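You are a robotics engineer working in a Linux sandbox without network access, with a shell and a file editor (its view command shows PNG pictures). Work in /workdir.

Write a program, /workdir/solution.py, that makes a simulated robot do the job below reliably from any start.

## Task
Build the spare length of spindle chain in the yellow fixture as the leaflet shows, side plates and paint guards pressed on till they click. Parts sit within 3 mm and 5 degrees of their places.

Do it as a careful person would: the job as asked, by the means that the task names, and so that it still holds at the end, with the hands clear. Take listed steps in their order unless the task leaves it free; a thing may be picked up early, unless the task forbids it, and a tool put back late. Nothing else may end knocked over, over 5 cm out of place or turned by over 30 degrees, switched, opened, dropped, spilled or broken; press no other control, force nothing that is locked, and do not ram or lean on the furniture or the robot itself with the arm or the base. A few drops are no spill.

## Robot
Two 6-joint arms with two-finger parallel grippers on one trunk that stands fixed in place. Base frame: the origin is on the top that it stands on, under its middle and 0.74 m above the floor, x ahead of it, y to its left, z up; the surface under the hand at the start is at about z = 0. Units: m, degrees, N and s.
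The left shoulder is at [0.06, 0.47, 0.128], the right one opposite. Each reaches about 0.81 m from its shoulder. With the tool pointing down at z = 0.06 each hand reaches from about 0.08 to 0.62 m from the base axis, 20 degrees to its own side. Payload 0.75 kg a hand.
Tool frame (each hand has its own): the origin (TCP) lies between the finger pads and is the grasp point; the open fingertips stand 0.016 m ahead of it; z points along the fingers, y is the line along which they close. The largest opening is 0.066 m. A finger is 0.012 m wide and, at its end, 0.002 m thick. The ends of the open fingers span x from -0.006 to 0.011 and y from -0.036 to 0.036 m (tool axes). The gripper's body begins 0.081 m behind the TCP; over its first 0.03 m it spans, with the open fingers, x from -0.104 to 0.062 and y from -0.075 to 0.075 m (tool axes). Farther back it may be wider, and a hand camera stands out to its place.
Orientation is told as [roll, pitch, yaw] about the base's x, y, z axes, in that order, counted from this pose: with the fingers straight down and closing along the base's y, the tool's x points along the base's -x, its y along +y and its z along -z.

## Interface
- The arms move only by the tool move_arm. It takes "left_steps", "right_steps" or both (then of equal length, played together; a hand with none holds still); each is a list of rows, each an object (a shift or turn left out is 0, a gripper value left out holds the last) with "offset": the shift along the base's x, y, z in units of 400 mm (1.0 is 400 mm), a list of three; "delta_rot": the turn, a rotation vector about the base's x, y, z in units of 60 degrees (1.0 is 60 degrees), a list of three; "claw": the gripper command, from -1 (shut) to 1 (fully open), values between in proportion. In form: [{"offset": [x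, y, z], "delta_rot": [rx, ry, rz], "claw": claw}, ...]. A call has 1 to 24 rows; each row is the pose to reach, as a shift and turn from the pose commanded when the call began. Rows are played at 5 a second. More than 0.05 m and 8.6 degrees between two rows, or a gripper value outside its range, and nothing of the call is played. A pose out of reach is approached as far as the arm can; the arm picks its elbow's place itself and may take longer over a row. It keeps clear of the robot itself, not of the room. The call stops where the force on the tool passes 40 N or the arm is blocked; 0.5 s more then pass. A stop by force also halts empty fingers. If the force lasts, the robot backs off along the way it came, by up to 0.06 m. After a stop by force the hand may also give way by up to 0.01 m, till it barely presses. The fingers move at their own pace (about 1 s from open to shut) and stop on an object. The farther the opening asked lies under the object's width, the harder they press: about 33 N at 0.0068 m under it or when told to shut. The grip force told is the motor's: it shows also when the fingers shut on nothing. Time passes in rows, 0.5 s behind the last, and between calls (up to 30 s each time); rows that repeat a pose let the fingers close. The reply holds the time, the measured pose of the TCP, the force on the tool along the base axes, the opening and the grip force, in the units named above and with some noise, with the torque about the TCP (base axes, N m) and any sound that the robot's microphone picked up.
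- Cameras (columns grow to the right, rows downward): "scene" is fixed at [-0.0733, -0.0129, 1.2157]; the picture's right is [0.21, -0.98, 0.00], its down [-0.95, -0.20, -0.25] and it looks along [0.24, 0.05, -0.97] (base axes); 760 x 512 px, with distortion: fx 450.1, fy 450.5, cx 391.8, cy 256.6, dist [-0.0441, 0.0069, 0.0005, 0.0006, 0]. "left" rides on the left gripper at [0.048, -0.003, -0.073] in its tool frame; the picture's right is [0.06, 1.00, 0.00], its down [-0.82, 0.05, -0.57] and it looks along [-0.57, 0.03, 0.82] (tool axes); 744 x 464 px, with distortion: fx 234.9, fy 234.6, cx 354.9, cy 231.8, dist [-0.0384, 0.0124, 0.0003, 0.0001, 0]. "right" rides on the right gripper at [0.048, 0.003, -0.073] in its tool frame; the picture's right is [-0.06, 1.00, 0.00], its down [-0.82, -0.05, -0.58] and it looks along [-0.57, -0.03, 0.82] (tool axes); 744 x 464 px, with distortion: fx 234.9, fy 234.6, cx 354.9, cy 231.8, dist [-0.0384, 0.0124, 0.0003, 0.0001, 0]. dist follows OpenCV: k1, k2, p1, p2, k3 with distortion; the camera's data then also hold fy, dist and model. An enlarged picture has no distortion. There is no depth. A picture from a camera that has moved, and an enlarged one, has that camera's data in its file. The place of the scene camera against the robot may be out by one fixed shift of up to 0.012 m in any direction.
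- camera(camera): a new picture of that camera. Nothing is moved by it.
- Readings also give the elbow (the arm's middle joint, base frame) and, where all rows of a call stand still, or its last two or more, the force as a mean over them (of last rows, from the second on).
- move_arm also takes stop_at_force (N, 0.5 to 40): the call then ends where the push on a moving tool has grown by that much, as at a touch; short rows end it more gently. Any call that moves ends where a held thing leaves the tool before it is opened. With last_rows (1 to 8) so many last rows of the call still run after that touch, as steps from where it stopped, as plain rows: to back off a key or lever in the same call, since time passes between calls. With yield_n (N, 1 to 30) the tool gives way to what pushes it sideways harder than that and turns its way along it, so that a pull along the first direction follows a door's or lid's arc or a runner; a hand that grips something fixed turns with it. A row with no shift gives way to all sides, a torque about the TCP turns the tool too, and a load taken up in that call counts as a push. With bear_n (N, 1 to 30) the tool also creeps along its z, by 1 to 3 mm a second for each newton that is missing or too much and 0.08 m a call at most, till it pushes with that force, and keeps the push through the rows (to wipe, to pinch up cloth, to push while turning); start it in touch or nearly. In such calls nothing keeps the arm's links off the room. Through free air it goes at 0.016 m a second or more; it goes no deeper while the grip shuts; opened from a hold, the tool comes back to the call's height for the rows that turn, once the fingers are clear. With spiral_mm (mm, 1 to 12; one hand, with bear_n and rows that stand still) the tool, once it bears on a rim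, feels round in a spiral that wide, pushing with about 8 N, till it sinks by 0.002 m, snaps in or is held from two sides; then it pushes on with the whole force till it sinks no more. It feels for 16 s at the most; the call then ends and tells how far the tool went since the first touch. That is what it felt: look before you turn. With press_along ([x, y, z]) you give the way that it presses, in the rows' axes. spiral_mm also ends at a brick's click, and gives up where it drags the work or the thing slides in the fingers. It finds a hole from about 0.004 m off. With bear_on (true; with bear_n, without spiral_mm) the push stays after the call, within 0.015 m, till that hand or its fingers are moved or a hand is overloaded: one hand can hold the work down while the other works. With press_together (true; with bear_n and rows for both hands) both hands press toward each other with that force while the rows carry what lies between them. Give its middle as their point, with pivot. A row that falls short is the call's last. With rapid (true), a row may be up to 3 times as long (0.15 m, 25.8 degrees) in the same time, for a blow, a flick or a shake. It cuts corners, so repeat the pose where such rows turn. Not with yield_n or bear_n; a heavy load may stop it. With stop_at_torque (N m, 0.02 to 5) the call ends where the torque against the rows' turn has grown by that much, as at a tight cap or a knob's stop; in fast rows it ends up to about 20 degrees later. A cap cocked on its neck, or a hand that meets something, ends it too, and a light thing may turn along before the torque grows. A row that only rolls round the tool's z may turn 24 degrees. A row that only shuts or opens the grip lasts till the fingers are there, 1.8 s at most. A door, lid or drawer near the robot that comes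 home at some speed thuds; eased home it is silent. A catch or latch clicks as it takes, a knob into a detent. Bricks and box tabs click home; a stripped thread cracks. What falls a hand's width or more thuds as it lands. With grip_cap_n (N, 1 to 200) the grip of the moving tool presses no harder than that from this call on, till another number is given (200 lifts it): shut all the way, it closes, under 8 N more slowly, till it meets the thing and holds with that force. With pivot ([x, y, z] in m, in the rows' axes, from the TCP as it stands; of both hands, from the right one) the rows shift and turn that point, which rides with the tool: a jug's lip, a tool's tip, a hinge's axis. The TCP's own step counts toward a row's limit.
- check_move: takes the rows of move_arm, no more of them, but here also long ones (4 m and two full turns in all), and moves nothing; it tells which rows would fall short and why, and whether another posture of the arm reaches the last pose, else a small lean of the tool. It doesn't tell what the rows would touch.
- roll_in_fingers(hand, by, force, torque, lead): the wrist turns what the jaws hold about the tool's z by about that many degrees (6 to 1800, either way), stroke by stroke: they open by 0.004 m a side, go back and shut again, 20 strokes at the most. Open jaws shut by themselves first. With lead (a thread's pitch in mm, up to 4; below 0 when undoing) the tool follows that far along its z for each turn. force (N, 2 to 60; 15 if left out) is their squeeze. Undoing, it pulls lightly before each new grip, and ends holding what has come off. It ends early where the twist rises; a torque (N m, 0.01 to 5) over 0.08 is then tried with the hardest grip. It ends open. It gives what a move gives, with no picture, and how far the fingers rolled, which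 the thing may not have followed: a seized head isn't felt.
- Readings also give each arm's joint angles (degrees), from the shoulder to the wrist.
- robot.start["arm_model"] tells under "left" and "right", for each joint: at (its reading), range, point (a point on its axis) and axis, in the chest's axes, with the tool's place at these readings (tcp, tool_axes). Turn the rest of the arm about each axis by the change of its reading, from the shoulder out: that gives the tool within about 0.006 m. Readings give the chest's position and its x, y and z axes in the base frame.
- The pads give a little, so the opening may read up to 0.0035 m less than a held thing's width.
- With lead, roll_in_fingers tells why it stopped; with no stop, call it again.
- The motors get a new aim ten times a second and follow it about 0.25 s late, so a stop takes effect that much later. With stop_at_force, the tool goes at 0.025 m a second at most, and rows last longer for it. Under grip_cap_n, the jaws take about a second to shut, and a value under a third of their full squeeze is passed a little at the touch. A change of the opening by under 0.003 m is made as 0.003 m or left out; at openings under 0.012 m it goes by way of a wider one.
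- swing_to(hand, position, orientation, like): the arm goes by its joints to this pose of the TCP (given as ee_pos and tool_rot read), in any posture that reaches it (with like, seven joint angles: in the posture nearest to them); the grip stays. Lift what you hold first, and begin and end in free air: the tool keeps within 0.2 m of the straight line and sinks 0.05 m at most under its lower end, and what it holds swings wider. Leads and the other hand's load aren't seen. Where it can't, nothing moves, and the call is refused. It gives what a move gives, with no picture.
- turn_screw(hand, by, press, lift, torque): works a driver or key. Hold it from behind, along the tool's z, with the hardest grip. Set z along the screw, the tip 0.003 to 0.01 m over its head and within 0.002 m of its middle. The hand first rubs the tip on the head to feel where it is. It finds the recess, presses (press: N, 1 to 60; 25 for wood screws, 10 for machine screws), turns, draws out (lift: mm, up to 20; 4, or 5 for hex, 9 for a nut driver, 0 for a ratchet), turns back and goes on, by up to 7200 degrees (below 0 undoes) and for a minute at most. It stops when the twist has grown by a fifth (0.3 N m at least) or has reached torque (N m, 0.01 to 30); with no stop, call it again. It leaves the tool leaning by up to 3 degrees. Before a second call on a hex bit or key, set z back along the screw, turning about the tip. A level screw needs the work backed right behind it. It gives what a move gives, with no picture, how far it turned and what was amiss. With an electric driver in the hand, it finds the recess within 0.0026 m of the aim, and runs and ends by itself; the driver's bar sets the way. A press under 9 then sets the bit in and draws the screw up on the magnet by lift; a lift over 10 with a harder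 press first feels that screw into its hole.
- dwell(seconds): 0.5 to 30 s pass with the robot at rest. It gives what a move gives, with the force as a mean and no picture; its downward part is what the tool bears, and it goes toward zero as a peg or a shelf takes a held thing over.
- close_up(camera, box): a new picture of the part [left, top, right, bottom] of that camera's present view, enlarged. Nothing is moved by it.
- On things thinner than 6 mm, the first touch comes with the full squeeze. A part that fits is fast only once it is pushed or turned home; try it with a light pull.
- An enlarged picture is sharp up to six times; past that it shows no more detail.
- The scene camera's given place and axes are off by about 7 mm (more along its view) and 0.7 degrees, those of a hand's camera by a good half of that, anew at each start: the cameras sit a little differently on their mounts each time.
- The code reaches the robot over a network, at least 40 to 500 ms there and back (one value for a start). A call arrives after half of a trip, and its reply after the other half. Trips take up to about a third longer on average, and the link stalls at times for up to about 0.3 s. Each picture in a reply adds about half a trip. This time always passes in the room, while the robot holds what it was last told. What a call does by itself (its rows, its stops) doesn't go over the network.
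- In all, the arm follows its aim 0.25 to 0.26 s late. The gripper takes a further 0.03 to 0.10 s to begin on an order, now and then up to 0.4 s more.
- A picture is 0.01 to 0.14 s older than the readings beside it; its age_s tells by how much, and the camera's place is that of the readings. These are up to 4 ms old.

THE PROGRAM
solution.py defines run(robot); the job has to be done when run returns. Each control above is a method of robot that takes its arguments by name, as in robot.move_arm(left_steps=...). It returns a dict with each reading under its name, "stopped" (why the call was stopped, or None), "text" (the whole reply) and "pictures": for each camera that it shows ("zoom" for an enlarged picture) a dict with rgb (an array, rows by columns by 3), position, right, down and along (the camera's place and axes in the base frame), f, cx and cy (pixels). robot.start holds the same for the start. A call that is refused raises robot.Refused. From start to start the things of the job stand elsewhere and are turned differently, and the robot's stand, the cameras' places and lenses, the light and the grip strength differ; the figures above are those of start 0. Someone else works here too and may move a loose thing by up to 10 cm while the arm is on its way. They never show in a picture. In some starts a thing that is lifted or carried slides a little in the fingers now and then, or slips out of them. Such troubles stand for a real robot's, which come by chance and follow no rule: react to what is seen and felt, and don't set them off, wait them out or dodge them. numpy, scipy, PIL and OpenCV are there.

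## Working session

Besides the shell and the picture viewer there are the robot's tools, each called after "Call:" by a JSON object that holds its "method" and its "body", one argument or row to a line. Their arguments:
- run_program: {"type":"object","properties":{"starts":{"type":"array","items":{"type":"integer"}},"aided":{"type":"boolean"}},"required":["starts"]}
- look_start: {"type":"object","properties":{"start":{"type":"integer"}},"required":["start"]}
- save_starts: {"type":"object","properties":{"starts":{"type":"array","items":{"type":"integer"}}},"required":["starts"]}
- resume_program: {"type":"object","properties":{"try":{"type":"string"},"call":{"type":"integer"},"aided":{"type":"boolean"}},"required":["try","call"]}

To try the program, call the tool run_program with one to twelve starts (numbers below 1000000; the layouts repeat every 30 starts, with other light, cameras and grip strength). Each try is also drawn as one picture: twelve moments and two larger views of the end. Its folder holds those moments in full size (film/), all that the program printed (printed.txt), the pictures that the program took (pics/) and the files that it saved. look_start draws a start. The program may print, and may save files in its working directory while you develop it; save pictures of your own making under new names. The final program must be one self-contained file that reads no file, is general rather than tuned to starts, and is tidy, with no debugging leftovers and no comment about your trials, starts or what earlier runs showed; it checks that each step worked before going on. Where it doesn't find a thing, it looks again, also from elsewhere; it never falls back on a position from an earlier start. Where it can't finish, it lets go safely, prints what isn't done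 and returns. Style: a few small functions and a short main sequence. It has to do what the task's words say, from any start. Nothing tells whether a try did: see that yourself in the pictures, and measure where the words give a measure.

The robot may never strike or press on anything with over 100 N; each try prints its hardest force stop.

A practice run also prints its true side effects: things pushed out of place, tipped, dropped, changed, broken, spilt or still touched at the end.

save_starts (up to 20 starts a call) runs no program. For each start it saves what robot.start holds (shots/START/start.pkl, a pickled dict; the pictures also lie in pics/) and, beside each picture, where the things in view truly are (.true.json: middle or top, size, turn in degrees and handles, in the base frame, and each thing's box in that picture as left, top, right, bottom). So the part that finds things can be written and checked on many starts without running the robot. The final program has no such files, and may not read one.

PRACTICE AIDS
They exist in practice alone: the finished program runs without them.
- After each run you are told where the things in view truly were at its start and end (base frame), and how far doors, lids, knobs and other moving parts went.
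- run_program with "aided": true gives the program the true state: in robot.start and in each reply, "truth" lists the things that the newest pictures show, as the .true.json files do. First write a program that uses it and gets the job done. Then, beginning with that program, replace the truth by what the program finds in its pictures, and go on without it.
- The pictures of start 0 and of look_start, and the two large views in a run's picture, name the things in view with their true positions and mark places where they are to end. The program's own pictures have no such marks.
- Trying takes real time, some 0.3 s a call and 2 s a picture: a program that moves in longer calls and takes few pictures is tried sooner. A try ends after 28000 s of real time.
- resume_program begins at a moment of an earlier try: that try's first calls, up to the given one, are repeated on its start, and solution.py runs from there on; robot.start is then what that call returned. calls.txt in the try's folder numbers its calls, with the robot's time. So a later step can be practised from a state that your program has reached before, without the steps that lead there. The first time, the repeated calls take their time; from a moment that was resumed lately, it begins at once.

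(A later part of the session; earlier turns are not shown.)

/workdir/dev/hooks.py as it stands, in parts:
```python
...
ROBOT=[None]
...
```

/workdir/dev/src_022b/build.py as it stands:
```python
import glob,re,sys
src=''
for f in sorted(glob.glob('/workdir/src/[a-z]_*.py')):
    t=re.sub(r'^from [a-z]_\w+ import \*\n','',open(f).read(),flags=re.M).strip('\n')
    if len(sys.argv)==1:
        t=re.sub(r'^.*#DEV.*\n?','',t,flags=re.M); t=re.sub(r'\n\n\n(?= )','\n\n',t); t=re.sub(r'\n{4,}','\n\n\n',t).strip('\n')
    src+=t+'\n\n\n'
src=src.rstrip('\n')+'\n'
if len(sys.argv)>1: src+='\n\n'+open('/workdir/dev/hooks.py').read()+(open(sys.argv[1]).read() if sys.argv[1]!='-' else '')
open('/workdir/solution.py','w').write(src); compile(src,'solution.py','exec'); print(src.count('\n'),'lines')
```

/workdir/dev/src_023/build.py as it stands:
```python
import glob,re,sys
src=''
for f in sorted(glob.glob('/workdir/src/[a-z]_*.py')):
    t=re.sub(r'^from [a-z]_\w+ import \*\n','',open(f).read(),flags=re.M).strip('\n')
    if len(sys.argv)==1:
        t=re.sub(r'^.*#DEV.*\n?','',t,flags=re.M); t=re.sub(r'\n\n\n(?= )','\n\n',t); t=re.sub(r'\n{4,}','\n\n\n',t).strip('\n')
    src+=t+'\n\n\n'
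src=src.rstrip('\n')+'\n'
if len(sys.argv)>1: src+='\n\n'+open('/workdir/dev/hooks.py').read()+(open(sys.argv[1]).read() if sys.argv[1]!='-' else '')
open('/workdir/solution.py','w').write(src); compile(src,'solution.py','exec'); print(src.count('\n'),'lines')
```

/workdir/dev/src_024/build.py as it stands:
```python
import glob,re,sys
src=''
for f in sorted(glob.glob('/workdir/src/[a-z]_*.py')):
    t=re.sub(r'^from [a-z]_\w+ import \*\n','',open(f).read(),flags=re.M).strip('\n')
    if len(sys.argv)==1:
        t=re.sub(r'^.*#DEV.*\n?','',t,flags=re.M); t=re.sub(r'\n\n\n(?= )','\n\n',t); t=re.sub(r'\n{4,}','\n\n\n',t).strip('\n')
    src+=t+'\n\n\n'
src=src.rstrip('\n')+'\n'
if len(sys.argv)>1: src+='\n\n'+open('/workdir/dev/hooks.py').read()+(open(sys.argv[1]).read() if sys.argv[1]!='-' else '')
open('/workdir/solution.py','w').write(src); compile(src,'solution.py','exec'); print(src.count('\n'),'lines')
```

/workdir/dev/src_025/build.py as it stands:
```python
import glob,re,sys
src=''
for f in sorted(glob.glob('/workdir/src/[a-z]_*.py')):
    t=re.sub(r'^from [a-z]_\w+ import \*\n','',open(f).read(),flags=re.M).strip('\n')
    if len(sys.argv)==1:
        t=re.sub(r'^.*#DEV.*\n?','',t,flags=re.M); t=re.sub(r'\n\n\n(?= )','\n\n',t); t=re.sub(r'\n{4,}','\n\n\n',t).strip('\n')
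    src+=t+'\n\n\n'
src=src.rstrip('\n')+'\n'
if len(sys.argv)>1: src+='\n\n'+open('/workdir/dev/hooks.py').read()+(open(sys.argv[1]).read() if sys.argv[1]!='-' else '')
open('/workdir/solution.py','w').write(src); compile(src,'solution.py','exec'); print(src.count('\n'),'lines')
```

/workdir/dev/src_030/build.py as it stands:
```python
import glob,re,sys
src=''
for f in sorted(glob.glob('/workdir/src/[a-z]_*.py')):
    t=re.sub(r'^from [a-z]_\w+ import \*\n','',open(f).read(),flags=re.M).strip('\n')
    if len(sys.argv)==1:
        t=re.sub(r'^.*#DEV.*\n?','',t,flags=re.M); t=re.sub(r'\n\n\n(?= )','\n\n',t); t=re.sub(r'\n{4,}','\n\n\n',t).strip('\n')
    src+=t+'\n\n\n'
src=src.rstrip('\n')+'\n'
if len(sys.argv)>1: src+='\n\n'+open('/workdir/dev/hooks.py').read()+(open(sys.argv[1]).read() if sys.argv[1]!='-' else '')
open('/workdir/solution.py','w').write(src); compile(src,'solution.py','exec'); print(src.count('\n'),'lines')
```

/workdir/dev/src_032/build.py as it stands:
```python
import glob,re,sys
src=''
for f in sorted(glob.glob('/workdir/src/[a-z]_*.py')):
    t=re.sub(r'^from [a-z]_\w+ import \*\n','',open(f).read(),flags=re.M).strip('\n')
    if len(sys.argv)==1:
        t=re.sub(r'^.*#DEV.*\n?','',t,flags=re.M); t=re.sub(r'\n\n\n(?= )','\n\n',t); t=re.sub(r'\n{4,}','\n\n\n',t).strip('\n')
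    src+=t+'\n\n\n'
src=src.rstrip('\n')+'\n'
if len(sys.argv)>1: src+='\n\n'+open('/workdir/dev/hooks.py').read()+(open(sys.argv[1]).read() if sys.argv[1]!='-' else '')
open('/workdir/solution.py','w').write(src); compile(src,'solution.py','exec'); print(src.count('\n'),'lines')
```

```bash
cd /workdir; ls runs/032_start24 runs/032_start24/pics | head -60; head -c 1500 runs/032_start24/printed.txt; head -70 runs/032_start24/calls.txt | cut -c1-150
```

```text
runs/032_start24:
calls.txt
film
film.png
pics
printed.txt
solution.py

runs/032_start24/pics:
000_left.json
000_left.png
000_right.json
000_right.png
000_scene.json
000_scene.png
006_zoom.json
006_zoom.png
007_left.json
007_left.png
011_left.json
011_left.png
014_left.json
014_left.png
016_left.json
016_left.png
019_left.json
019_left.png
021_left.json
021_left.png
024_zoom.json
024_zoom.png
025_right.json
025_right.png
029_right.json
029_right.png
032_right.json
032_right.png
034_right.json
034_right.png
038_zoom.json
038_zoom.png
042_zoom.json
042_zoom.png
049_left.json
049_left.png
050_zoom.json
050_zoom.png
052_zoom.json
052_zoom.png
063_zoom.json
063_zoom.png
066_zoom.json
066_zoom.png
069_zoom.json
069_zoom.png
072_zoom.json
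072_zoom.png
078_left.json
078_left.png
079_zoom.json
Trying again: the left arm stopped: stopped in row 4 (left hand): the force on the tool passed its limit at 48 N (the readings are from after the stop); the commanded pose is now the measured one
Trying again: the left arm stopped: stopped in row 4 (left hand): the force on the tool passed its limit at 46 N (the readings are from after the stop); the commanded pose is now the measured one
Trying again: the left arm stopped: stopped in row 4 (left hand): the force on the tool passed its limit at 48 N (the readings are from after the stop); the commanded pose is now the measured one
Trying again: the left arm stopped: stopped in row 4 (left hand): the force on the tool passed its limit at 49 N (the readings are from after the stop); the commanded pose is now the measured one
Trying again: the left arm stopped: stopped in row 4 (left hand): the force on the tool passed its limit at 46 N (the readings are from after the stop); the commanded pose is now the measured one
Trying again: the left arm stopped: stopped in row 4 (left hand): the force on the tool passed its limit at 50 N (the readings are from after the stop); the commanded pose is now the measured one
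Trying again: the left arm stopped: stopped in row 4 (left hand): the force on the tool passed its limit at 46 N (the readings are from after the stop); the commanded pose is now the measured one
Trying again: the left arm stopped: stopped in row 4 (left hand): the force on the tool passed its limit at 46 N (the readings a1 0.9 s swing_to
2 4.3 s move_arm
3 5.3 s swing_to
4 7.3 s move_arm
5 7.6 s close_up
6 8.9 s camera
7 14.7 s move_arm
8 15.9 s move_arm
9 16.2 s camera
10 19.9 s move_arm
11 20.2 s camera
12 24.2 s move_arm
13 24.5 s camera
14 28.1 s move_arm
15 28.4 s camera
16 32.0 s move_arm
17 32.3 s camera
18 35.6 s move_arm
19 36.0 s close_up
20 37.1 s camera
21 43.0 s move_arm
22 44.2 s move_arm
23 44.5 s camera
24 48.2 s move_arm
25 48.5 s camera
26 52.3 s move_arm
27 52.6 s camera
28 80.6 s move_arm
29 84.0 s move_arm
30 84.3 s close_up
31 86.1 s move_arm
32 88.0 s move_arm
33 88.2 s close_up
34 90.1 s move_arm
35 91.8 s move_arm
36 93.7 s move_arm
37 97.2 s move_arm
38 97.5 s camera
39 98.1 s close_up
40 100.7 s move_arm
41 100.9 s close_up
42 103.8 s move_arm
43 106.4 s move_arm
44 109.0 s move_arm
45 111.6 s move_arm
46 114.2 s move_arm
47 116.8 s move_arm
48 118.8 s move_arm
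49 119.1 s close_up
50 121.0 s move_arm
51 123.0 s move_arm
52 123.3 s close_up
53 129.1 s move_arm
54 129.4 s close_up
55 131.2 s move_arm
56 133.0 s move_arm
57 133.3 s close_up
58 135.0 s move_arm
59 136.7 s move_arm
60 138.7 s move_arm
61 143.0 s move_arm
62 143.2 s camera
63 143.9 s close_up
64 146.6 s move_arm
65 146.9 s close_up
66 149.8 s move_arm
67 152.4 s move_arm
68 155.0 s move_arm
69 157.7 s move_arm
70 160.3 s move_arm
```

View /workdir/runs/032_start24/film.png

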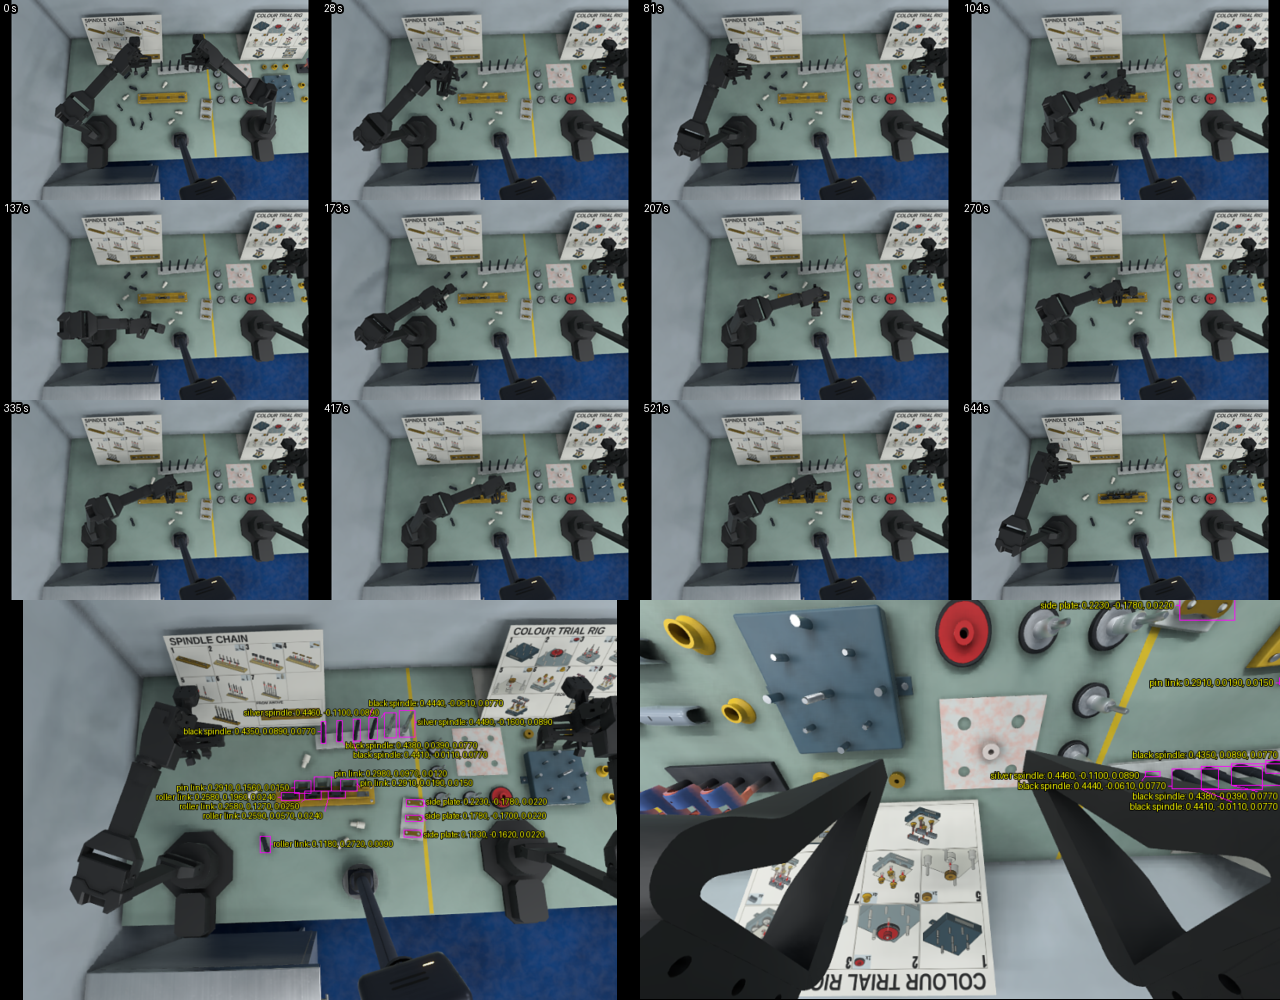

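```bash
cd /workdir && cat dev/mont.py; cat dev/hooks.py | head -130; ls runs/032_start24/pics/*.png | sed 's/.*\///' | tr '\n' ' '
```

```text
import sys
from PIL import Image, ImageDraw
def mont(fs,out='/workdir/pics/m.png',cols=2,w=744):
    ims=[Image.open(f).convert('RGB') for f in fs]
    ims=[i.resize((w,int(i.height*w/i.width)),Image.LANCZOS) if i.width!=w else i for i in ims]
    h=max(i.height for i in ims); rows=(len(ims)+cols-1)//cols
    W=Image.new('RGB',(w*cols,h*rows))
    for k,(i,f) in enumerate(zip(ims,fs)):
        ImageDraw.Draw(i).text((3,3),f.split('/')[-1][:-4],fill=(255,0,0))
        W.paste(i,((k%cols)*w,(k//cols)*h))
    W.save(out)
if __name__=='__main__':
    mont(sys.argv[3:],cols=int(sys.argv[1]),w=int(sys.argv[2]))
# ---- dev hooks
import pickle, time, sys, os, io, traceback
np.set_printoptions(linewidth=200,suppress=True,precision=2)
class Log:
    def __init__(s,robot,n=0):
        s._r=robot; s.start=robot.start; s.n=n; s.Refused=robot.Refused; s.t=robot.start['time']
        s._add('start',{},robot.start)
    def _add(s,name,kw,r):
        q={k:v for k,v in r.items() if k!='pictures'}; s.t=r.get('time',s.t)
        q['pictures']={c:{a:b for a,b in p.items() if a!='rgb'} for c,p in r.get('pictures',{}).items()}
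        with open('log.pkl','ab') as f: pickle.dump((s.n,name,kw,q,time.time()),f)
    def __getattr__(s,name):
        f=getattr(s._r,name)
        def g(**kw):
            s.n+=1
            r=f(**kw); s._add(name,kw,r); return r
        return g
KINDS={k.name:k for k in list(globals().values()) if isinstance(k,Kind)}
class _P(pickle.Pickler):
    def persistent_id(s,o):
        if isinstance(o,Kind): return ('kind',o.name)
        if isinstance(o,Log): return ('robot',)
        if isinstance(o,type) and o.__module__==__name__: return ('class',o.__name__)
    def reducer_override(s,o):
        if type(o).__module__==__name__ and not isinstance(o,type):
            d={k:v for k,v in o.__dict__.items() if k not in ('likeness','log','colour','reply','found')}
            return object.__new__,(type(o),),d
        return NotImplemented
def dump(obj,path,mode='wb'):
    with open(path,mode) as f: _P(f).dump(obj)
def undump(path,robot=None,many=False):
    class U(pickle.Unpickler):
        def persistent_load(s,p): return KINDS[p[1]] if p[0]=='kind' else robot if p[0]=='robot' else globals()[p[1]]
    out=[]
    with open(path,'rb') as f:
        while True:
            try: out.append(U(f).load())
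            except EOFError: return out if many else out[0]
_look=Hand.look
def look(self,points=None):
    v=_look(self,points); v.n=self.robot.n; v.name='%03d_%s'%(v.n,self.side if points is None else 'zoom'); return v
Hand.look=look
def six(T): return twist(T)/([MM]*3+[DEG]*3)
def fmt(a):
    if isinstance(a,np.ndarray): return '['+' '.join('%.1f'%x for x in a.ravel())+']'
    return '%.2f'%a if isinstance(a,(float,np.floating)) else str(a)
ROBOT=[None]
def note(*a,view=None,items=None,**k):
    r=ROBOT[0]
    if r is None: return
    with open('notes.txt','a') as f: print(r.n,'%.0fs'%r.t,*map(fmt,a),*[f'{x}={fmt(y)}' for x,y in k.items()],file=f)
    if view is not None:
        im=np.clip(view.colour/16-12,0,255); im=(255*(im/255)**.7).astype(np.uint8); eye=inv(view.camera())
        items=[(getattr(s,'solids',s),T) for s,T in items]
        for n,(solids,T) in enumerate(items):
            for p in outline(view,solids,eye@T,[(s,eye@t) for s,t in items[:n]],7)[1]:
                cv2.circle(im,tuple(np.round(p*16).astype(int)),14,[(255,0,0),(0,0,255),(255,0,255)][n%3],-1,cv2.LINE_AA,4)
        cv2.imwrite('o%04d.jpg'%view.n,im[...,::-1]); dump((view,[(s if len(s)<12 else None,T) for s,T in items]),'views.pkl','ab')
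def start(robot):
    robot=ROBOT[0]=Log(robot); return robot
RESUME={}
def resumed(robot):
    if robot.start['time']<1: return None
    d,robot.n=RESUME[int(os.getcwd().split('start')[-1])]; cell=undump(f'/workdir/runs/{d}/cell{robot.n}.pkl',robot)
    for h in cell.hands: h.note(robot.start)
    cell.doubt=0.0
    sys.path.insert(0,'/workdir/dev'); import u; u.restore(f'/workdir/runs/{d}',cell.first_views)
    try: recover(cell)
    except Trouble as e: note('TROUBLE',e)
    return cell
_run=run
def run(robot):
    try: _run(robot)
    except Exception as e:
        open('crash.txt','w').write(traceback.format_exc()); print('CRASH',repr(e)[:100])
_hand_init=Hand.__init__
Hand.__init__=lambda s,robot,side: None if robot.start['time']>1 else _hand_init(s,robot,side)
000_left.png 000_right.png 000_scene.png 006_zoom.png 007_left.png 011_left.png 014_left.png 016_left.png 019_left.png 021_left.png 024_zoom.png 025_right.png 029_right.png 032_right.png 034_right.png 038_zoom.png 042_zoom.png 049_left.png 050_zoom.png 052_zoom.png 063_zoom.png 066_zoom.png 069_zoom.png 072_zoom.png 078_left.png 079_zoom.png 082_zoom.png 091_zoom.png 094_zoom.png 096_zoom.png 100_zoom.png 106_left.png 107_zoom.png 109_zoom.png 123_zoom.png 127_zoom.png 129_zoom.png 133_zoom.png 138_left.png 139_zoom.png 142_zoom.png 146_zoom.png 161_zoom.png 164_zoom.png 170_left.png 171_zoom.png 173_zoom.png 178_zoom.png 182_zoom.png 184_zoom.png 187_zoom.png 193_left.png 194_zoom.png 196_zoom.png 206_zoom.png 227_zoom.png 230_zoom.png 235_left.png 236_zoom.png 238_zoom.png 245_zoom.png 248_zoom.png 251_zoom.png 254_zoom.png 261_left.png 262_zoom.png 264_zoom.png 268_zoom.png 272_zoom.png 274_zoom.png 277_zoom.png 282_left.png 283_zoom.png 285_zoom.png 292_zoom.png 302_zoom.png 305_zoom.png 310_left.png 311_zoom.png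 313_zoom.png 322_zoom.png 325_left.png 326_zoom.png 328_zoom.png 337_zoom.png 340_left.png 341_zoom.png 343_zoom.png 350_zoom.png 353_zoom.png 358_zoom.png 361_zoom.png 
```

```bash
cd /workdir && rm -f pics/m.png; P=runs/032_start24/pics; python3 dev/mont.py 3 520 $P/{006_zoom,011_left,038_zoom,042_zoom,049_left,050_zoom,052_zoom,063_zoom,066_zoom}.png
```

```text
(no output)
```

View /workdir/pics/m.png

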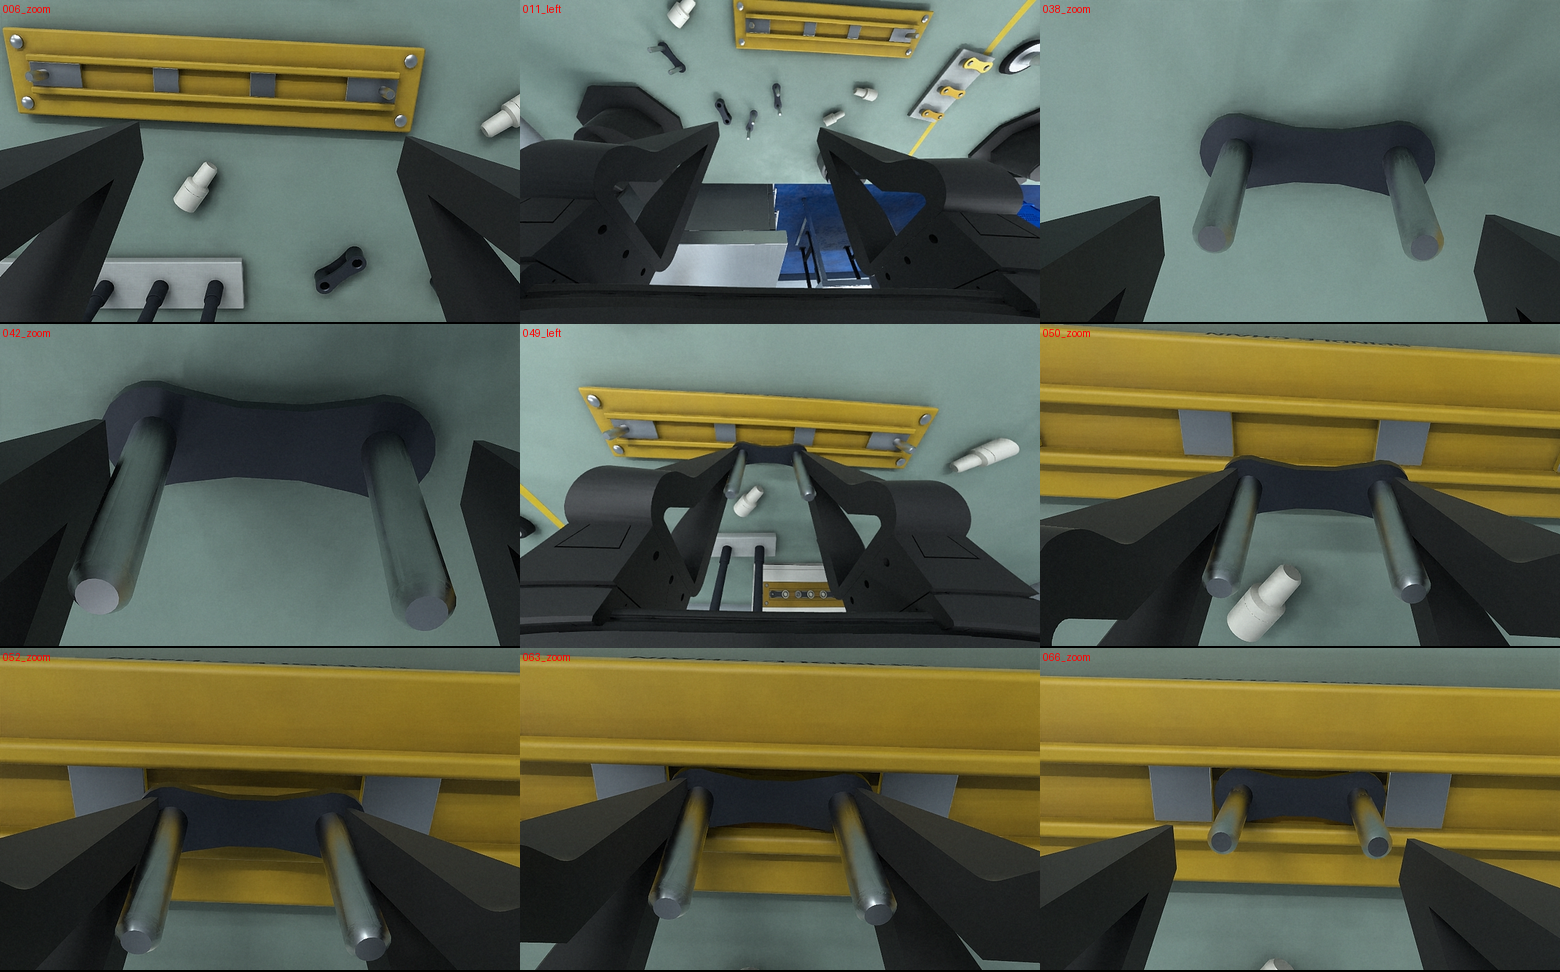

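```bash
cd /workdir && rm -f pics/m.png; P=runs/032_start24/pics; python3 dev/mont.py 4 400 $P/{094_zoom,123_zoom,127_zoom,129_zoom,133_zoom,138_left,139_zoom,142_zoom,146_zoom,161_zoom,164_zoom,170_left,171_zoom,173_zoom,178_zoom,182_zoom}.png; sed -n 100,175p runs/032_start24/calls.txt | cut -c1-110 | tr '\n' ';'
```

```text
100 231.1 s move_arm;101 232.1 s swing_to;102 234.1 s move_arm;103 234.4 s close_up;104 240.6 s move_arm;105 240.9 s close_up;106 242.5 s move_arm;107 244.3 s move_arm;108 244.6 s close_up;109 246.6 s move_arm;110 247.8 s move_arm;111 249.8 s move_arm;112 252.2 s move_arm;113 252.5 s camera;114 253.2 s close_up;115 255.4 s move_arm;116 255.7 s close_up;117 258.5 s move_arm;118 260.5 s move_arm;119 263.3 s move_arm;120 263.6 s close_up;121 270.4 s move_arm;122 271.8 s move_arm;123 272.8 s swing_to;124 274.4 s move_arm;125 275.4 s swing_to;126 276.8 s move_arm;127 277.8 s swing_to;128 279.3 s move_arm;129 280.4 s swing_to;130 282.4 s move_arm;131 286.2 s move_arm;132 290.9 s move_arm;133 291.2 s close_up;134 292.7 s move_arm;135 294.5 s move_arm;136 294.8 s close_up;137 296.7 s move_arm;138 298.1 s move_arm;139 300.1 s move_arm;140 301.3 s move_arm;141 301.6 s camera;142 302.3 s close_up;143 304.4 s move_arm;144 304.7 s close_up;145 307.6 s move_arm;146 310.2 s move_arm;147 312.2 s move_arm;148 315.0 s move_arm;149 315.3 s close_up;150 317.2 s move_arm;151 319.2 s move_arm;152 319.6 s close_up;153 323.1 s move_arm;154 323.4 s close_up;155 325.0 s move_arm;156 326.8 s move_arm;157 327.1 s close_up;158 329.0 s move_arm;159 330.4 s move_arm;160 332.4 s move_arm;161 335.3 s move_arm;162 335.6 s camera;163 336.4 s close_up;164 338.8 s move_arm;165 339.1 s close_up;166 342.0 s move_arm;167 344.6 s move_arm;168 347.2 s move_arm;169 349.8 s move_arm;170 352.4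 s move_arm;171 355.0 s move_arm;172 356.8 s move_arm;173 359.8 s move_arm;174 360.1 s close_up;175 366.7 s move_arm;
```

View /workdir/pics/m.png

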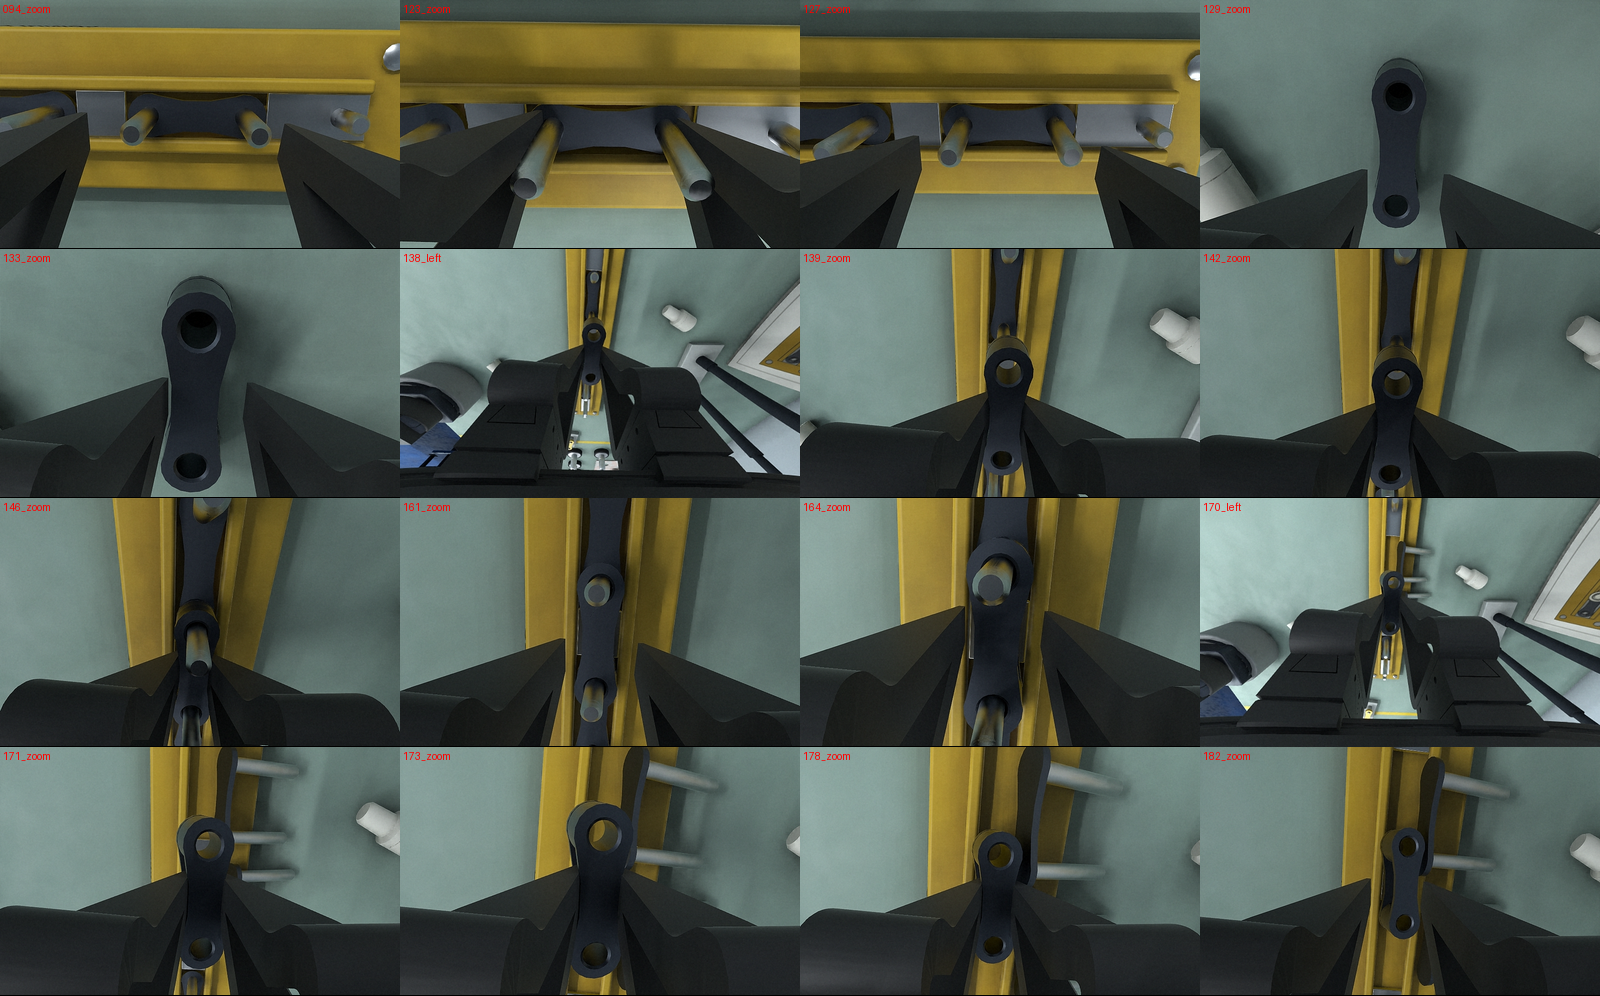

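View /workdir/runs/032_start20/film.png

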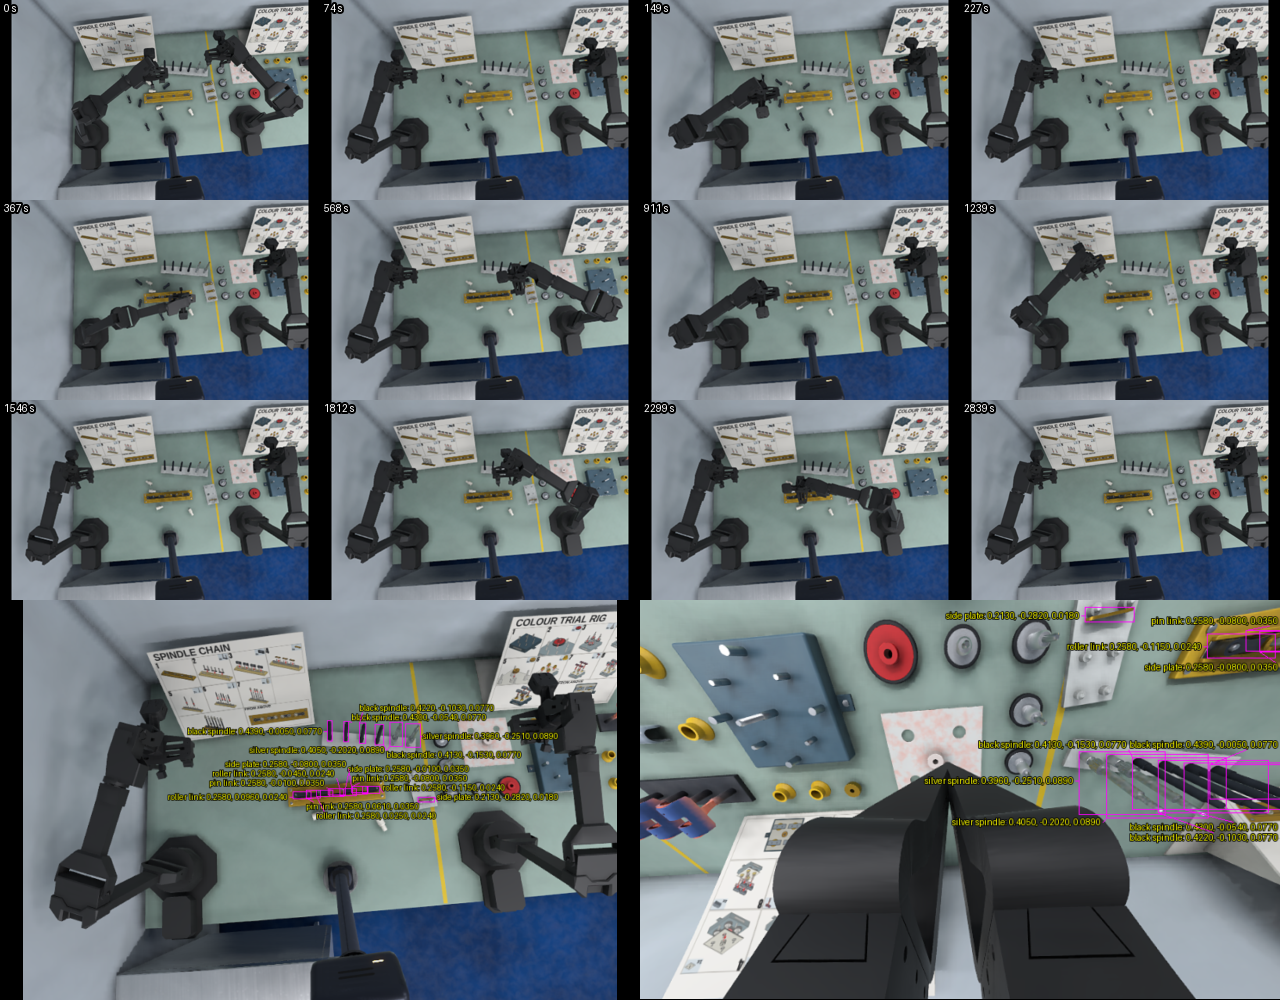

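```bash
cd /workdir && ls runs/032_start20/pics/*.png | sed 's/.*\///;s/.png//' | sed -n 70,175p | tr '\n' ' '; grep -n "start(robot)\|resumed" -B2 -A6 src/j_main.py | head -60; grep -n "DEV" src/j_main.py | cut -c1-220
```

```text
1073_left 1075_left 1077_left 1079_left 107_left 1081_left 1084_right 1087_right 1089_right 1091_right 1100_left 1103_left 1105_left 1107_left 1109_left 1111_left 1113_right 1116_right 1118_right 111_right 1120_right 1123_left 1125_left 1127_left 1129_left 1131_left 1133_left 1136_right 1139_right 113_right 1141_right 1143_right 1153_left 1156_left 1158_left 115_right 1160_left 1162_left 1164_left 1166_right 1169_right 1171_right 1173_right 118_right 122_zoom 125_zoom 131_left 132_zoom 134_zoom 137_zoom 140_zoom 143_zoom 146_zoom 151_left 152_zoom 155_zoom 160_zoom 163_zoom 166_zoom 169_zoom 174_left 175_zoom 177_zoom 185_zoom 189_zoom 191_zoom 194_zoom 199_left 200_zoom 203_zoom 207_zoom 210_zoom 212_zoom 215_zoom 221_left 222_zoom 224_zoom 228_zoom 232_zoom 235_zoom 238_zoom 243_right 244_zoom 246_zoom 253_zoom 256_zoom 261_zoom 264_zoom 269_left 270_zoom 272_zoom 276_zoom 280_zoom 283_zoom 286_zoom 293_left 297_left 299_left 301_left 303_left 305_left 307_right 310_right 313_right 315_right 319_left 106-
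107-def run(robot):
108:    robot = start(robot)  #DEV
109-    cell = Cell(robot)
110:    cell = resumed(robot) or cell  #DEV
111-    if persist(cell, lambda: cell.fixture, lambda: survey(cell), 1.5):
112-        for step in LEAFLET_STEPS:
113-            if not persist(cell, lambda: not left_to_do(cell, step), lambda: advance(cell, step)):
114-                break
115-    persist(cell, lambda: all(not hand.held and cell.resting(hand) for hand in cell.hands), lambda: recover(cell), 4)
116-    undone = [f'{left_to_do(cell, step)} x {step.kind.name}' for step in LEAFLET_STEPS if left_to_do(cell, step)]
88:        dump(cell, 'cell%d.pkl' % cell.hands[0].robot.n)  #DEV
97:            note('TROUBLE', trouble, '' if isinstance(trouble, Trouble) else traceback.format_exc())  #DEV
108:    robot = start(robot)  #DEV
110:    cell = resumed(robot) or cell  #DEV
```

```bash
cd /workdir && ls runs/032_start20/pics/*.png | sed 's/.*\///;s/.png//' | sort -n | awk -F_ '$1>30 && $1<520' | tr '\n' ' '
```

```text
031_right 034_right 038_left 042_left 045_left 047_left 050_left 052_left 055_right 058_right 060_right 063_right 067_left 071_left 073_left 076_left 078_left 080_left 083_right 086_right 089_right 091_right 095_left 098_left 101_left 103_left 105_left 107_left 111_right 113_right 115_right 118_right 122_zoom 125_zoom 131_left 132_zoom 134_zoom 137_zoom 140_zoom 143_zoom 146_zoom 151_left 152_zoom 155_zoom 160_zoom 163_zoom 166_zoom 169_zoom 174_left 175_zoom 177_zoom 185_zoom 189_zoom 191_zoom 194_zoom 199_left 200_zoom 203_zoom 207_zoom 210_zoom 212_zoom 215_zoom 221_left 222_zoom 224_zoom 228_zoom 232_zoom 235_zoom 238_zoom 243_right 244_zoom 246_zoom 253_zoom 256_zoom 261_zoom 264_zoom 269_left 270_zoom 272_zoom 276_zoom 280_zoom 283_zoom 286_zoom 293_left 297_left 299_left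 301_left 303_left 305_left 307_right 310_right 313_right 315_right 319_left 322_left 324_left 326_left 328_left 330_left 333_right 337_right 339_right 341_right 344_zoom 347_zoom 352_right 353_zoom 355_zoom 363_zoom 366_zoom 369_right 370_zoom 372_zoom 383_left 386_left 388_left 390_left 393_left 395_left 397_right 400_right 402_right 404_right 407_zoom 410_zoom 415_right 416_zoom 418_zoom 426_zoom 429_zoom 431_right 432_zoom 434_zoom 454_left 458_left 460_left 462_left 464_left 466_left 468_right 471_right 473_right 475_right 479_left 482_left 484_left 486_left 488_left 490_left 493_right 496_right 498_right 500_right 504_left 507_left 509_left 511_left 513_left 515_left 517_right 
```

```bash
cd /workdir && rm -f pics/m.png; P=runs/032_start20/pics; ls $P/*.png | sed 's/.*\///;s/.png//' | sort -n | awk -F_ '$1>515 && $1<600' | tr '\n' ' '; python3 dev/mont.py 3 530 $P/{025_right,028_right,031_right,034_right,344_zoom,347_zoom,407_zoom,410_zoom,468_right}.png 2>&1 | tail -1; ls $P | head -30 | tr '\n' ' '
```

```text
517_right 520_right 522_right 524_right 527_left 529_left 532_left 534_left 536_left 538_left 540_right 542_right 544_right 546_right 550_left 553_left 555_left 557_left 559_left 561_left 563_right 566_right 568_right 570_right 573_left 576_left 578_left 581_left 583_left 585_left 588_right 591_right 593_right 595_right 597_zoom FileNotFoundError: [Errno 2] No such file or directory: 'runs/032_start20/pics/028_right.png'
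000_left.json 000_left.png 000_right.json 000_right.png 000_scene.json 000_scene.png 006_zoom.json 006_zoom.png 007_left.json 007_left.png 011_left.json 011_left.png 013_left.json 013_left.png 016_left.json 016_left.png 019_left.json 019_left.png 021_left.json 021_left.png 024_zoom.json 024_zoom.png 025_right.json 025_right.png 029_right.json 029_right.png 031_right.json 031_right.png 034_right.json 034_right.png 
```

```bash
cd /workdir && rm -f pics/m.png; P=runs/032_start20/pics; python3 dev/mont.py 3 530 $P/{025_right,029_right,031_right,034_right,344_zoom,347_zoom,407_zoom,410_zoom,597_zoom}.png
```

```text
(no output)
```

View /workdir/pics/m.png

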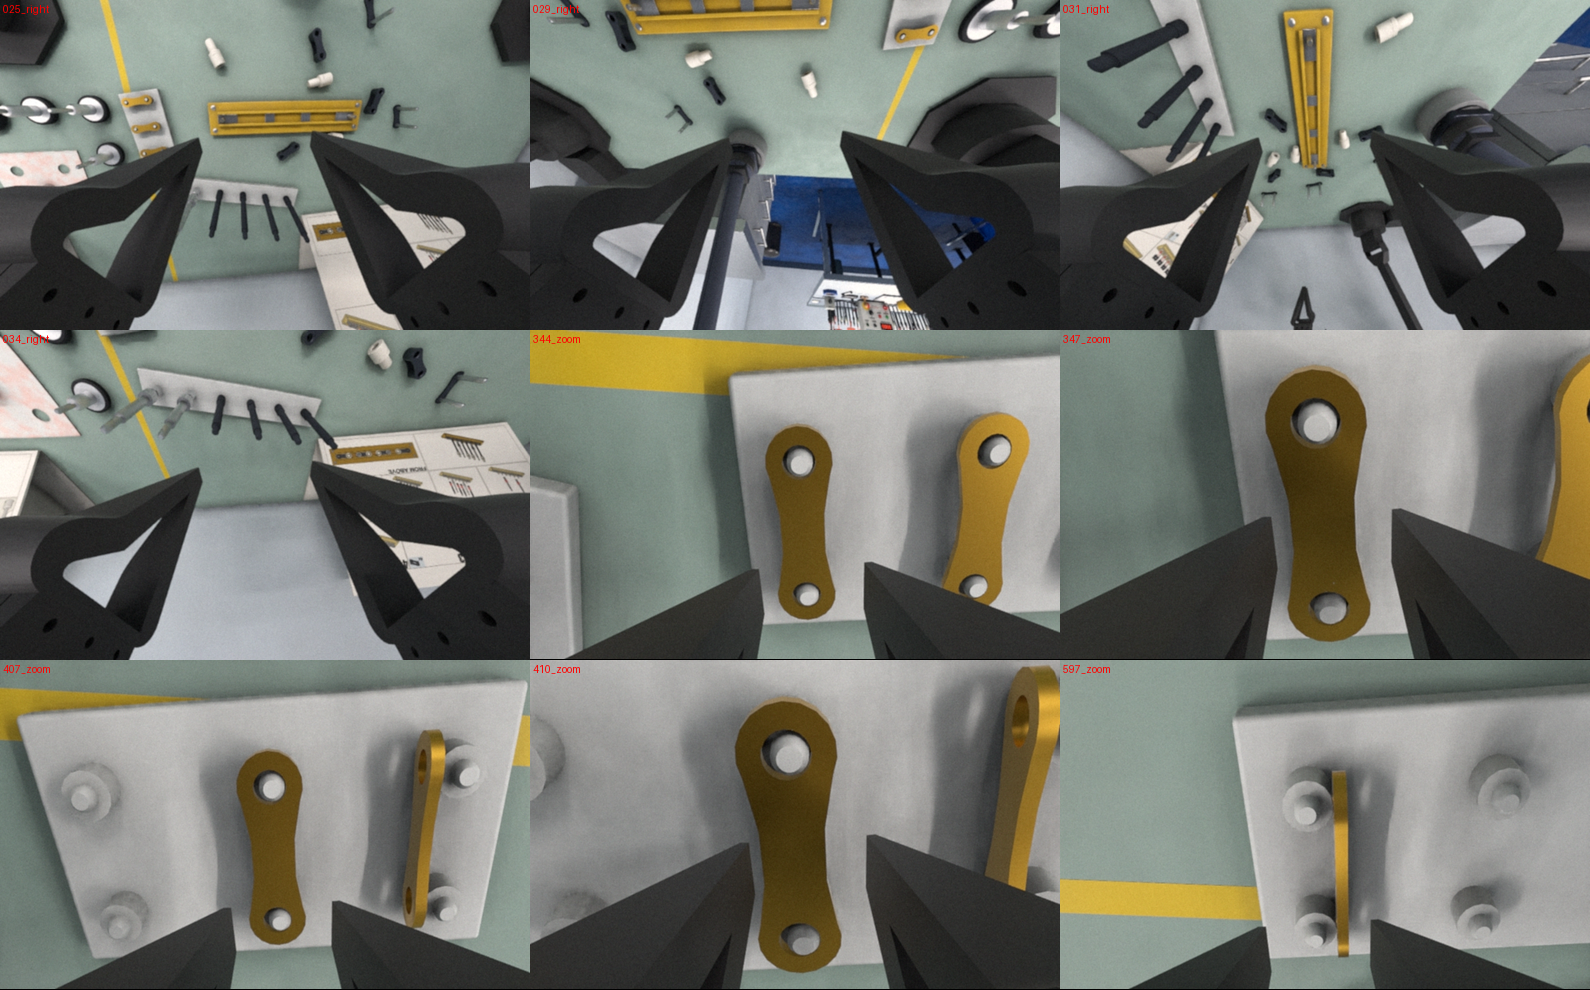

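```bash
cd /workdir && cat > dev/x15.py <<'EOF'
class Enough(Exception): pass
_adv=advance
def advance(cell,step):
    n=int(os.getcwd().split('start')[-1])
    if ROBOT[0].n>{24:135,20:385}[n]: raise Enough
    return _adv(cell,step)
EOF
python3 src/build.py dev/x15.py
```

```text
1873 lines
```

Call:
{"method": "run_program", "body": {
  "starts": [20,24],
  "aided": true
}}

```text
start 20: the program ran to its end; ended at 756 s after 405 calls; force stops 0; side effects: none; picture: runs/033_start20/film.png
truly, at the start (base frame, m): pin link middle [0.082, 0.132, 0.023], turned 20.0 degrees; pin link middle [0.262, 0.233, 0.023], turned -166.0 degrees; pin link middle [0.405, 0.268, 0.023], turned -2.0 degrees; roller link middle [0.231, 0.166, 0.009], turned -14.0 degrees; roller link middle [0.367, 0.167, 0.009], turned 47.0 degrees; roller link middle [0.326, -0.005, 0.009], turned -55.0 degrees; roller link middle [0.137, 0.039, 0.009], turned -160.0 degrees; black spindle middle [0.439, -0.005, 0.077], turned 80.0 degrees; silver spindle middle [0.405, -0.202, 0.089], turned 80.0 degrees; black spindle middle [0.43, -0.054, 0.077], turned 80.0 degrees; black spindle middle [0.422, -0.103, 0.077], turned 80.0 degrees; silver spindle middle [0.396, -0.251, 0.089], turned 80.0 degrees; black spindle middle [0.413, -0.153, 0.077], turned 80.0 degrees; side plate middle [0.222, -0.278, 0.022], turned -84.0 degrees; side plate middle [0.267, -0.273, 0.022], turned -84.0 degrees; side plate middle [0.313, -0.268, 0.022], turned -84.0 degrees
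truly, at the end (base frame, m): pin link middle [0.258, -0.01, 0.035], turned -90.0 degrees; pin link middle [0.258, -0.08, 0.035], turned 90.0 degrees; pin link middle [0.258, 0.06, 0.035], turned 90.0 degrees; roller link middle [0.258, -0.045, 0.024], turned 91.0 degrees; roller link middle [0.258, 0.095, 0.024], turned 91.0 degrees; roller link middle [0.258, -0.115, 0.024], turned -91.0 degrees; roller link middle [0.258, 0.025, 0.024], turned 90.0 degrees; black spindle middle [0.439, -0.005, 0.077], turned 80.0 degrees; silver spindle middle [0.259, 0.042, 0.115], turned 159.0 degrees; black spindle middle [0.43, -0.054, 0.077], turned 80.0 degrees; black spindle middle [0.422, -0.103, 0.077], turned 80.0 degrees; silver spindle middle [0.259, -0.062, 0.115], turned 53.0 degrees; black spindle middle [0.258, -0.097, 0.103], turned 113.0 degrees; side plate middle [0.258, -0.01, 0.035], turned -90.0 degrees; side plate middle [0.258, -0.08, 0.035], turned -91.0 degrees; side plate middle [0.258, 0.06, 0.035], turned 90.0 degrees
CRASH Enough()

start 24: the program ran to its end; ended at 319 s after 149 calls; force stops 4, the hardest at 49 N; side effects: none; picture: runs/033_start24/film.png
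truly, at the start (base frame, m): pin link middle [0.096, 0.217, 0.023], turned -17.0 degrees; pin link middle [0.149, 0.166, 0.023], turned -170.0 degrees; pin link middle [0.21, 0.35, 0.023], turned 35.0 degrees; roller link middle [0.412, 0.306, 0.009], turned 137.0 degrees; roller link middle [0.413, 0.2, 0.009], turned -47.0 degrees; roller link middle [0.327, 0.268, 0.009], turned 69.0 degrees; roller link middle [0.118, 0.272, 0.009], turned -161.0 degrees; black spindle middle [0.435, 0.089, 0.077], turned 93.0 degrees; silver spindle middle [0.446, -0.11, 0.089], turned 93.0 degrees; black spindle middle [0.438, 0.039, 0.077], turned 93.0 degrees; black spindle middle [0.441, -0.011, 0.077], turned 93.0 degrees; silver spindle middle [0.449, -0.16, 0.089], turned 93.0 degrees; black spindle middle [0.444, -0.061, 0.077], turned 93.0 degrees; side plate middle [0.133, -0.162, 0.022], turned -100.0 degrees; side plate middle [0.178, -0.17, 0.022], turned -100.0 degrees; side plate middle [0.223, -0.178, 0.022], turned -100.0 degrees
truly, at the end (base frame, m): pin link middle [0.258, 0.161, 0.035], turned 91.0 degrees; pin link middle [0.258, 0.09, 0.035], turned -92.0 degrees; pin link middle [0.258, 0.019, 0.035], turned -90.0 degrees; roller link middle [0.412, 0.306, 0.009], turned 137.0 degrees; roller link middle [0.259, 0.126, 0.024], turned -90.0 degrees; roller link middle [0.327, 0.268, 0.009], turned 69.0 degrees; roller link middle [0.118, 0.272, 0.009], turned -161.0 degrees; black spindle middle [0.435, 0.089, 0.077], turned 93.0 degrees; silver spindle middle [0.446, -0.11, 0.089], turned 93.0 degrees; black spindle middle [0.438, 0.039, 0.077], turned 93.0 degrees; black spindle middle [0.441, -0.011, 0.077], turned 93.0 degrees; silver spindle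 middle [0.449, -0.16, 0.089], turned 93.0 degrees; black spindle middle [0.444, -0.061, 0.077], turned 93.0 degrees; side plate middle [0.133, -0.162, 0.022], turned -100.0 degrees; side plate middle [0.178, -0.17, 0.022], turned -100.0 degrees; side plate middle [0.223, -0.178, 0.022], turned -100.0 degrees
Trying again: the left arm stopped: stopped in row 4 (left hand): the force on the tool passed its limit at 46 N (the readings are from after the stop); the commanded pose is now the measured one
Trying again: the left arm stopped: stopped in row 4 (left hand): the force on the tool passed its limit at 47 N (the readings are from after the stop); the commanded pose is now the measured one
Trying again: the left arm stopped: stopped in row 4 (left hand): the force on the tool passed its limit at 49 N (the readings are from after the stop); the commanded pose is now the measured one
Trying again: the left arm stopped: stopped in row 4 (left hand): the force on the tool passed its limit at 48 N (the readings are from after the stop); the commanded pose is now the measured one
CRASH Enough()
```

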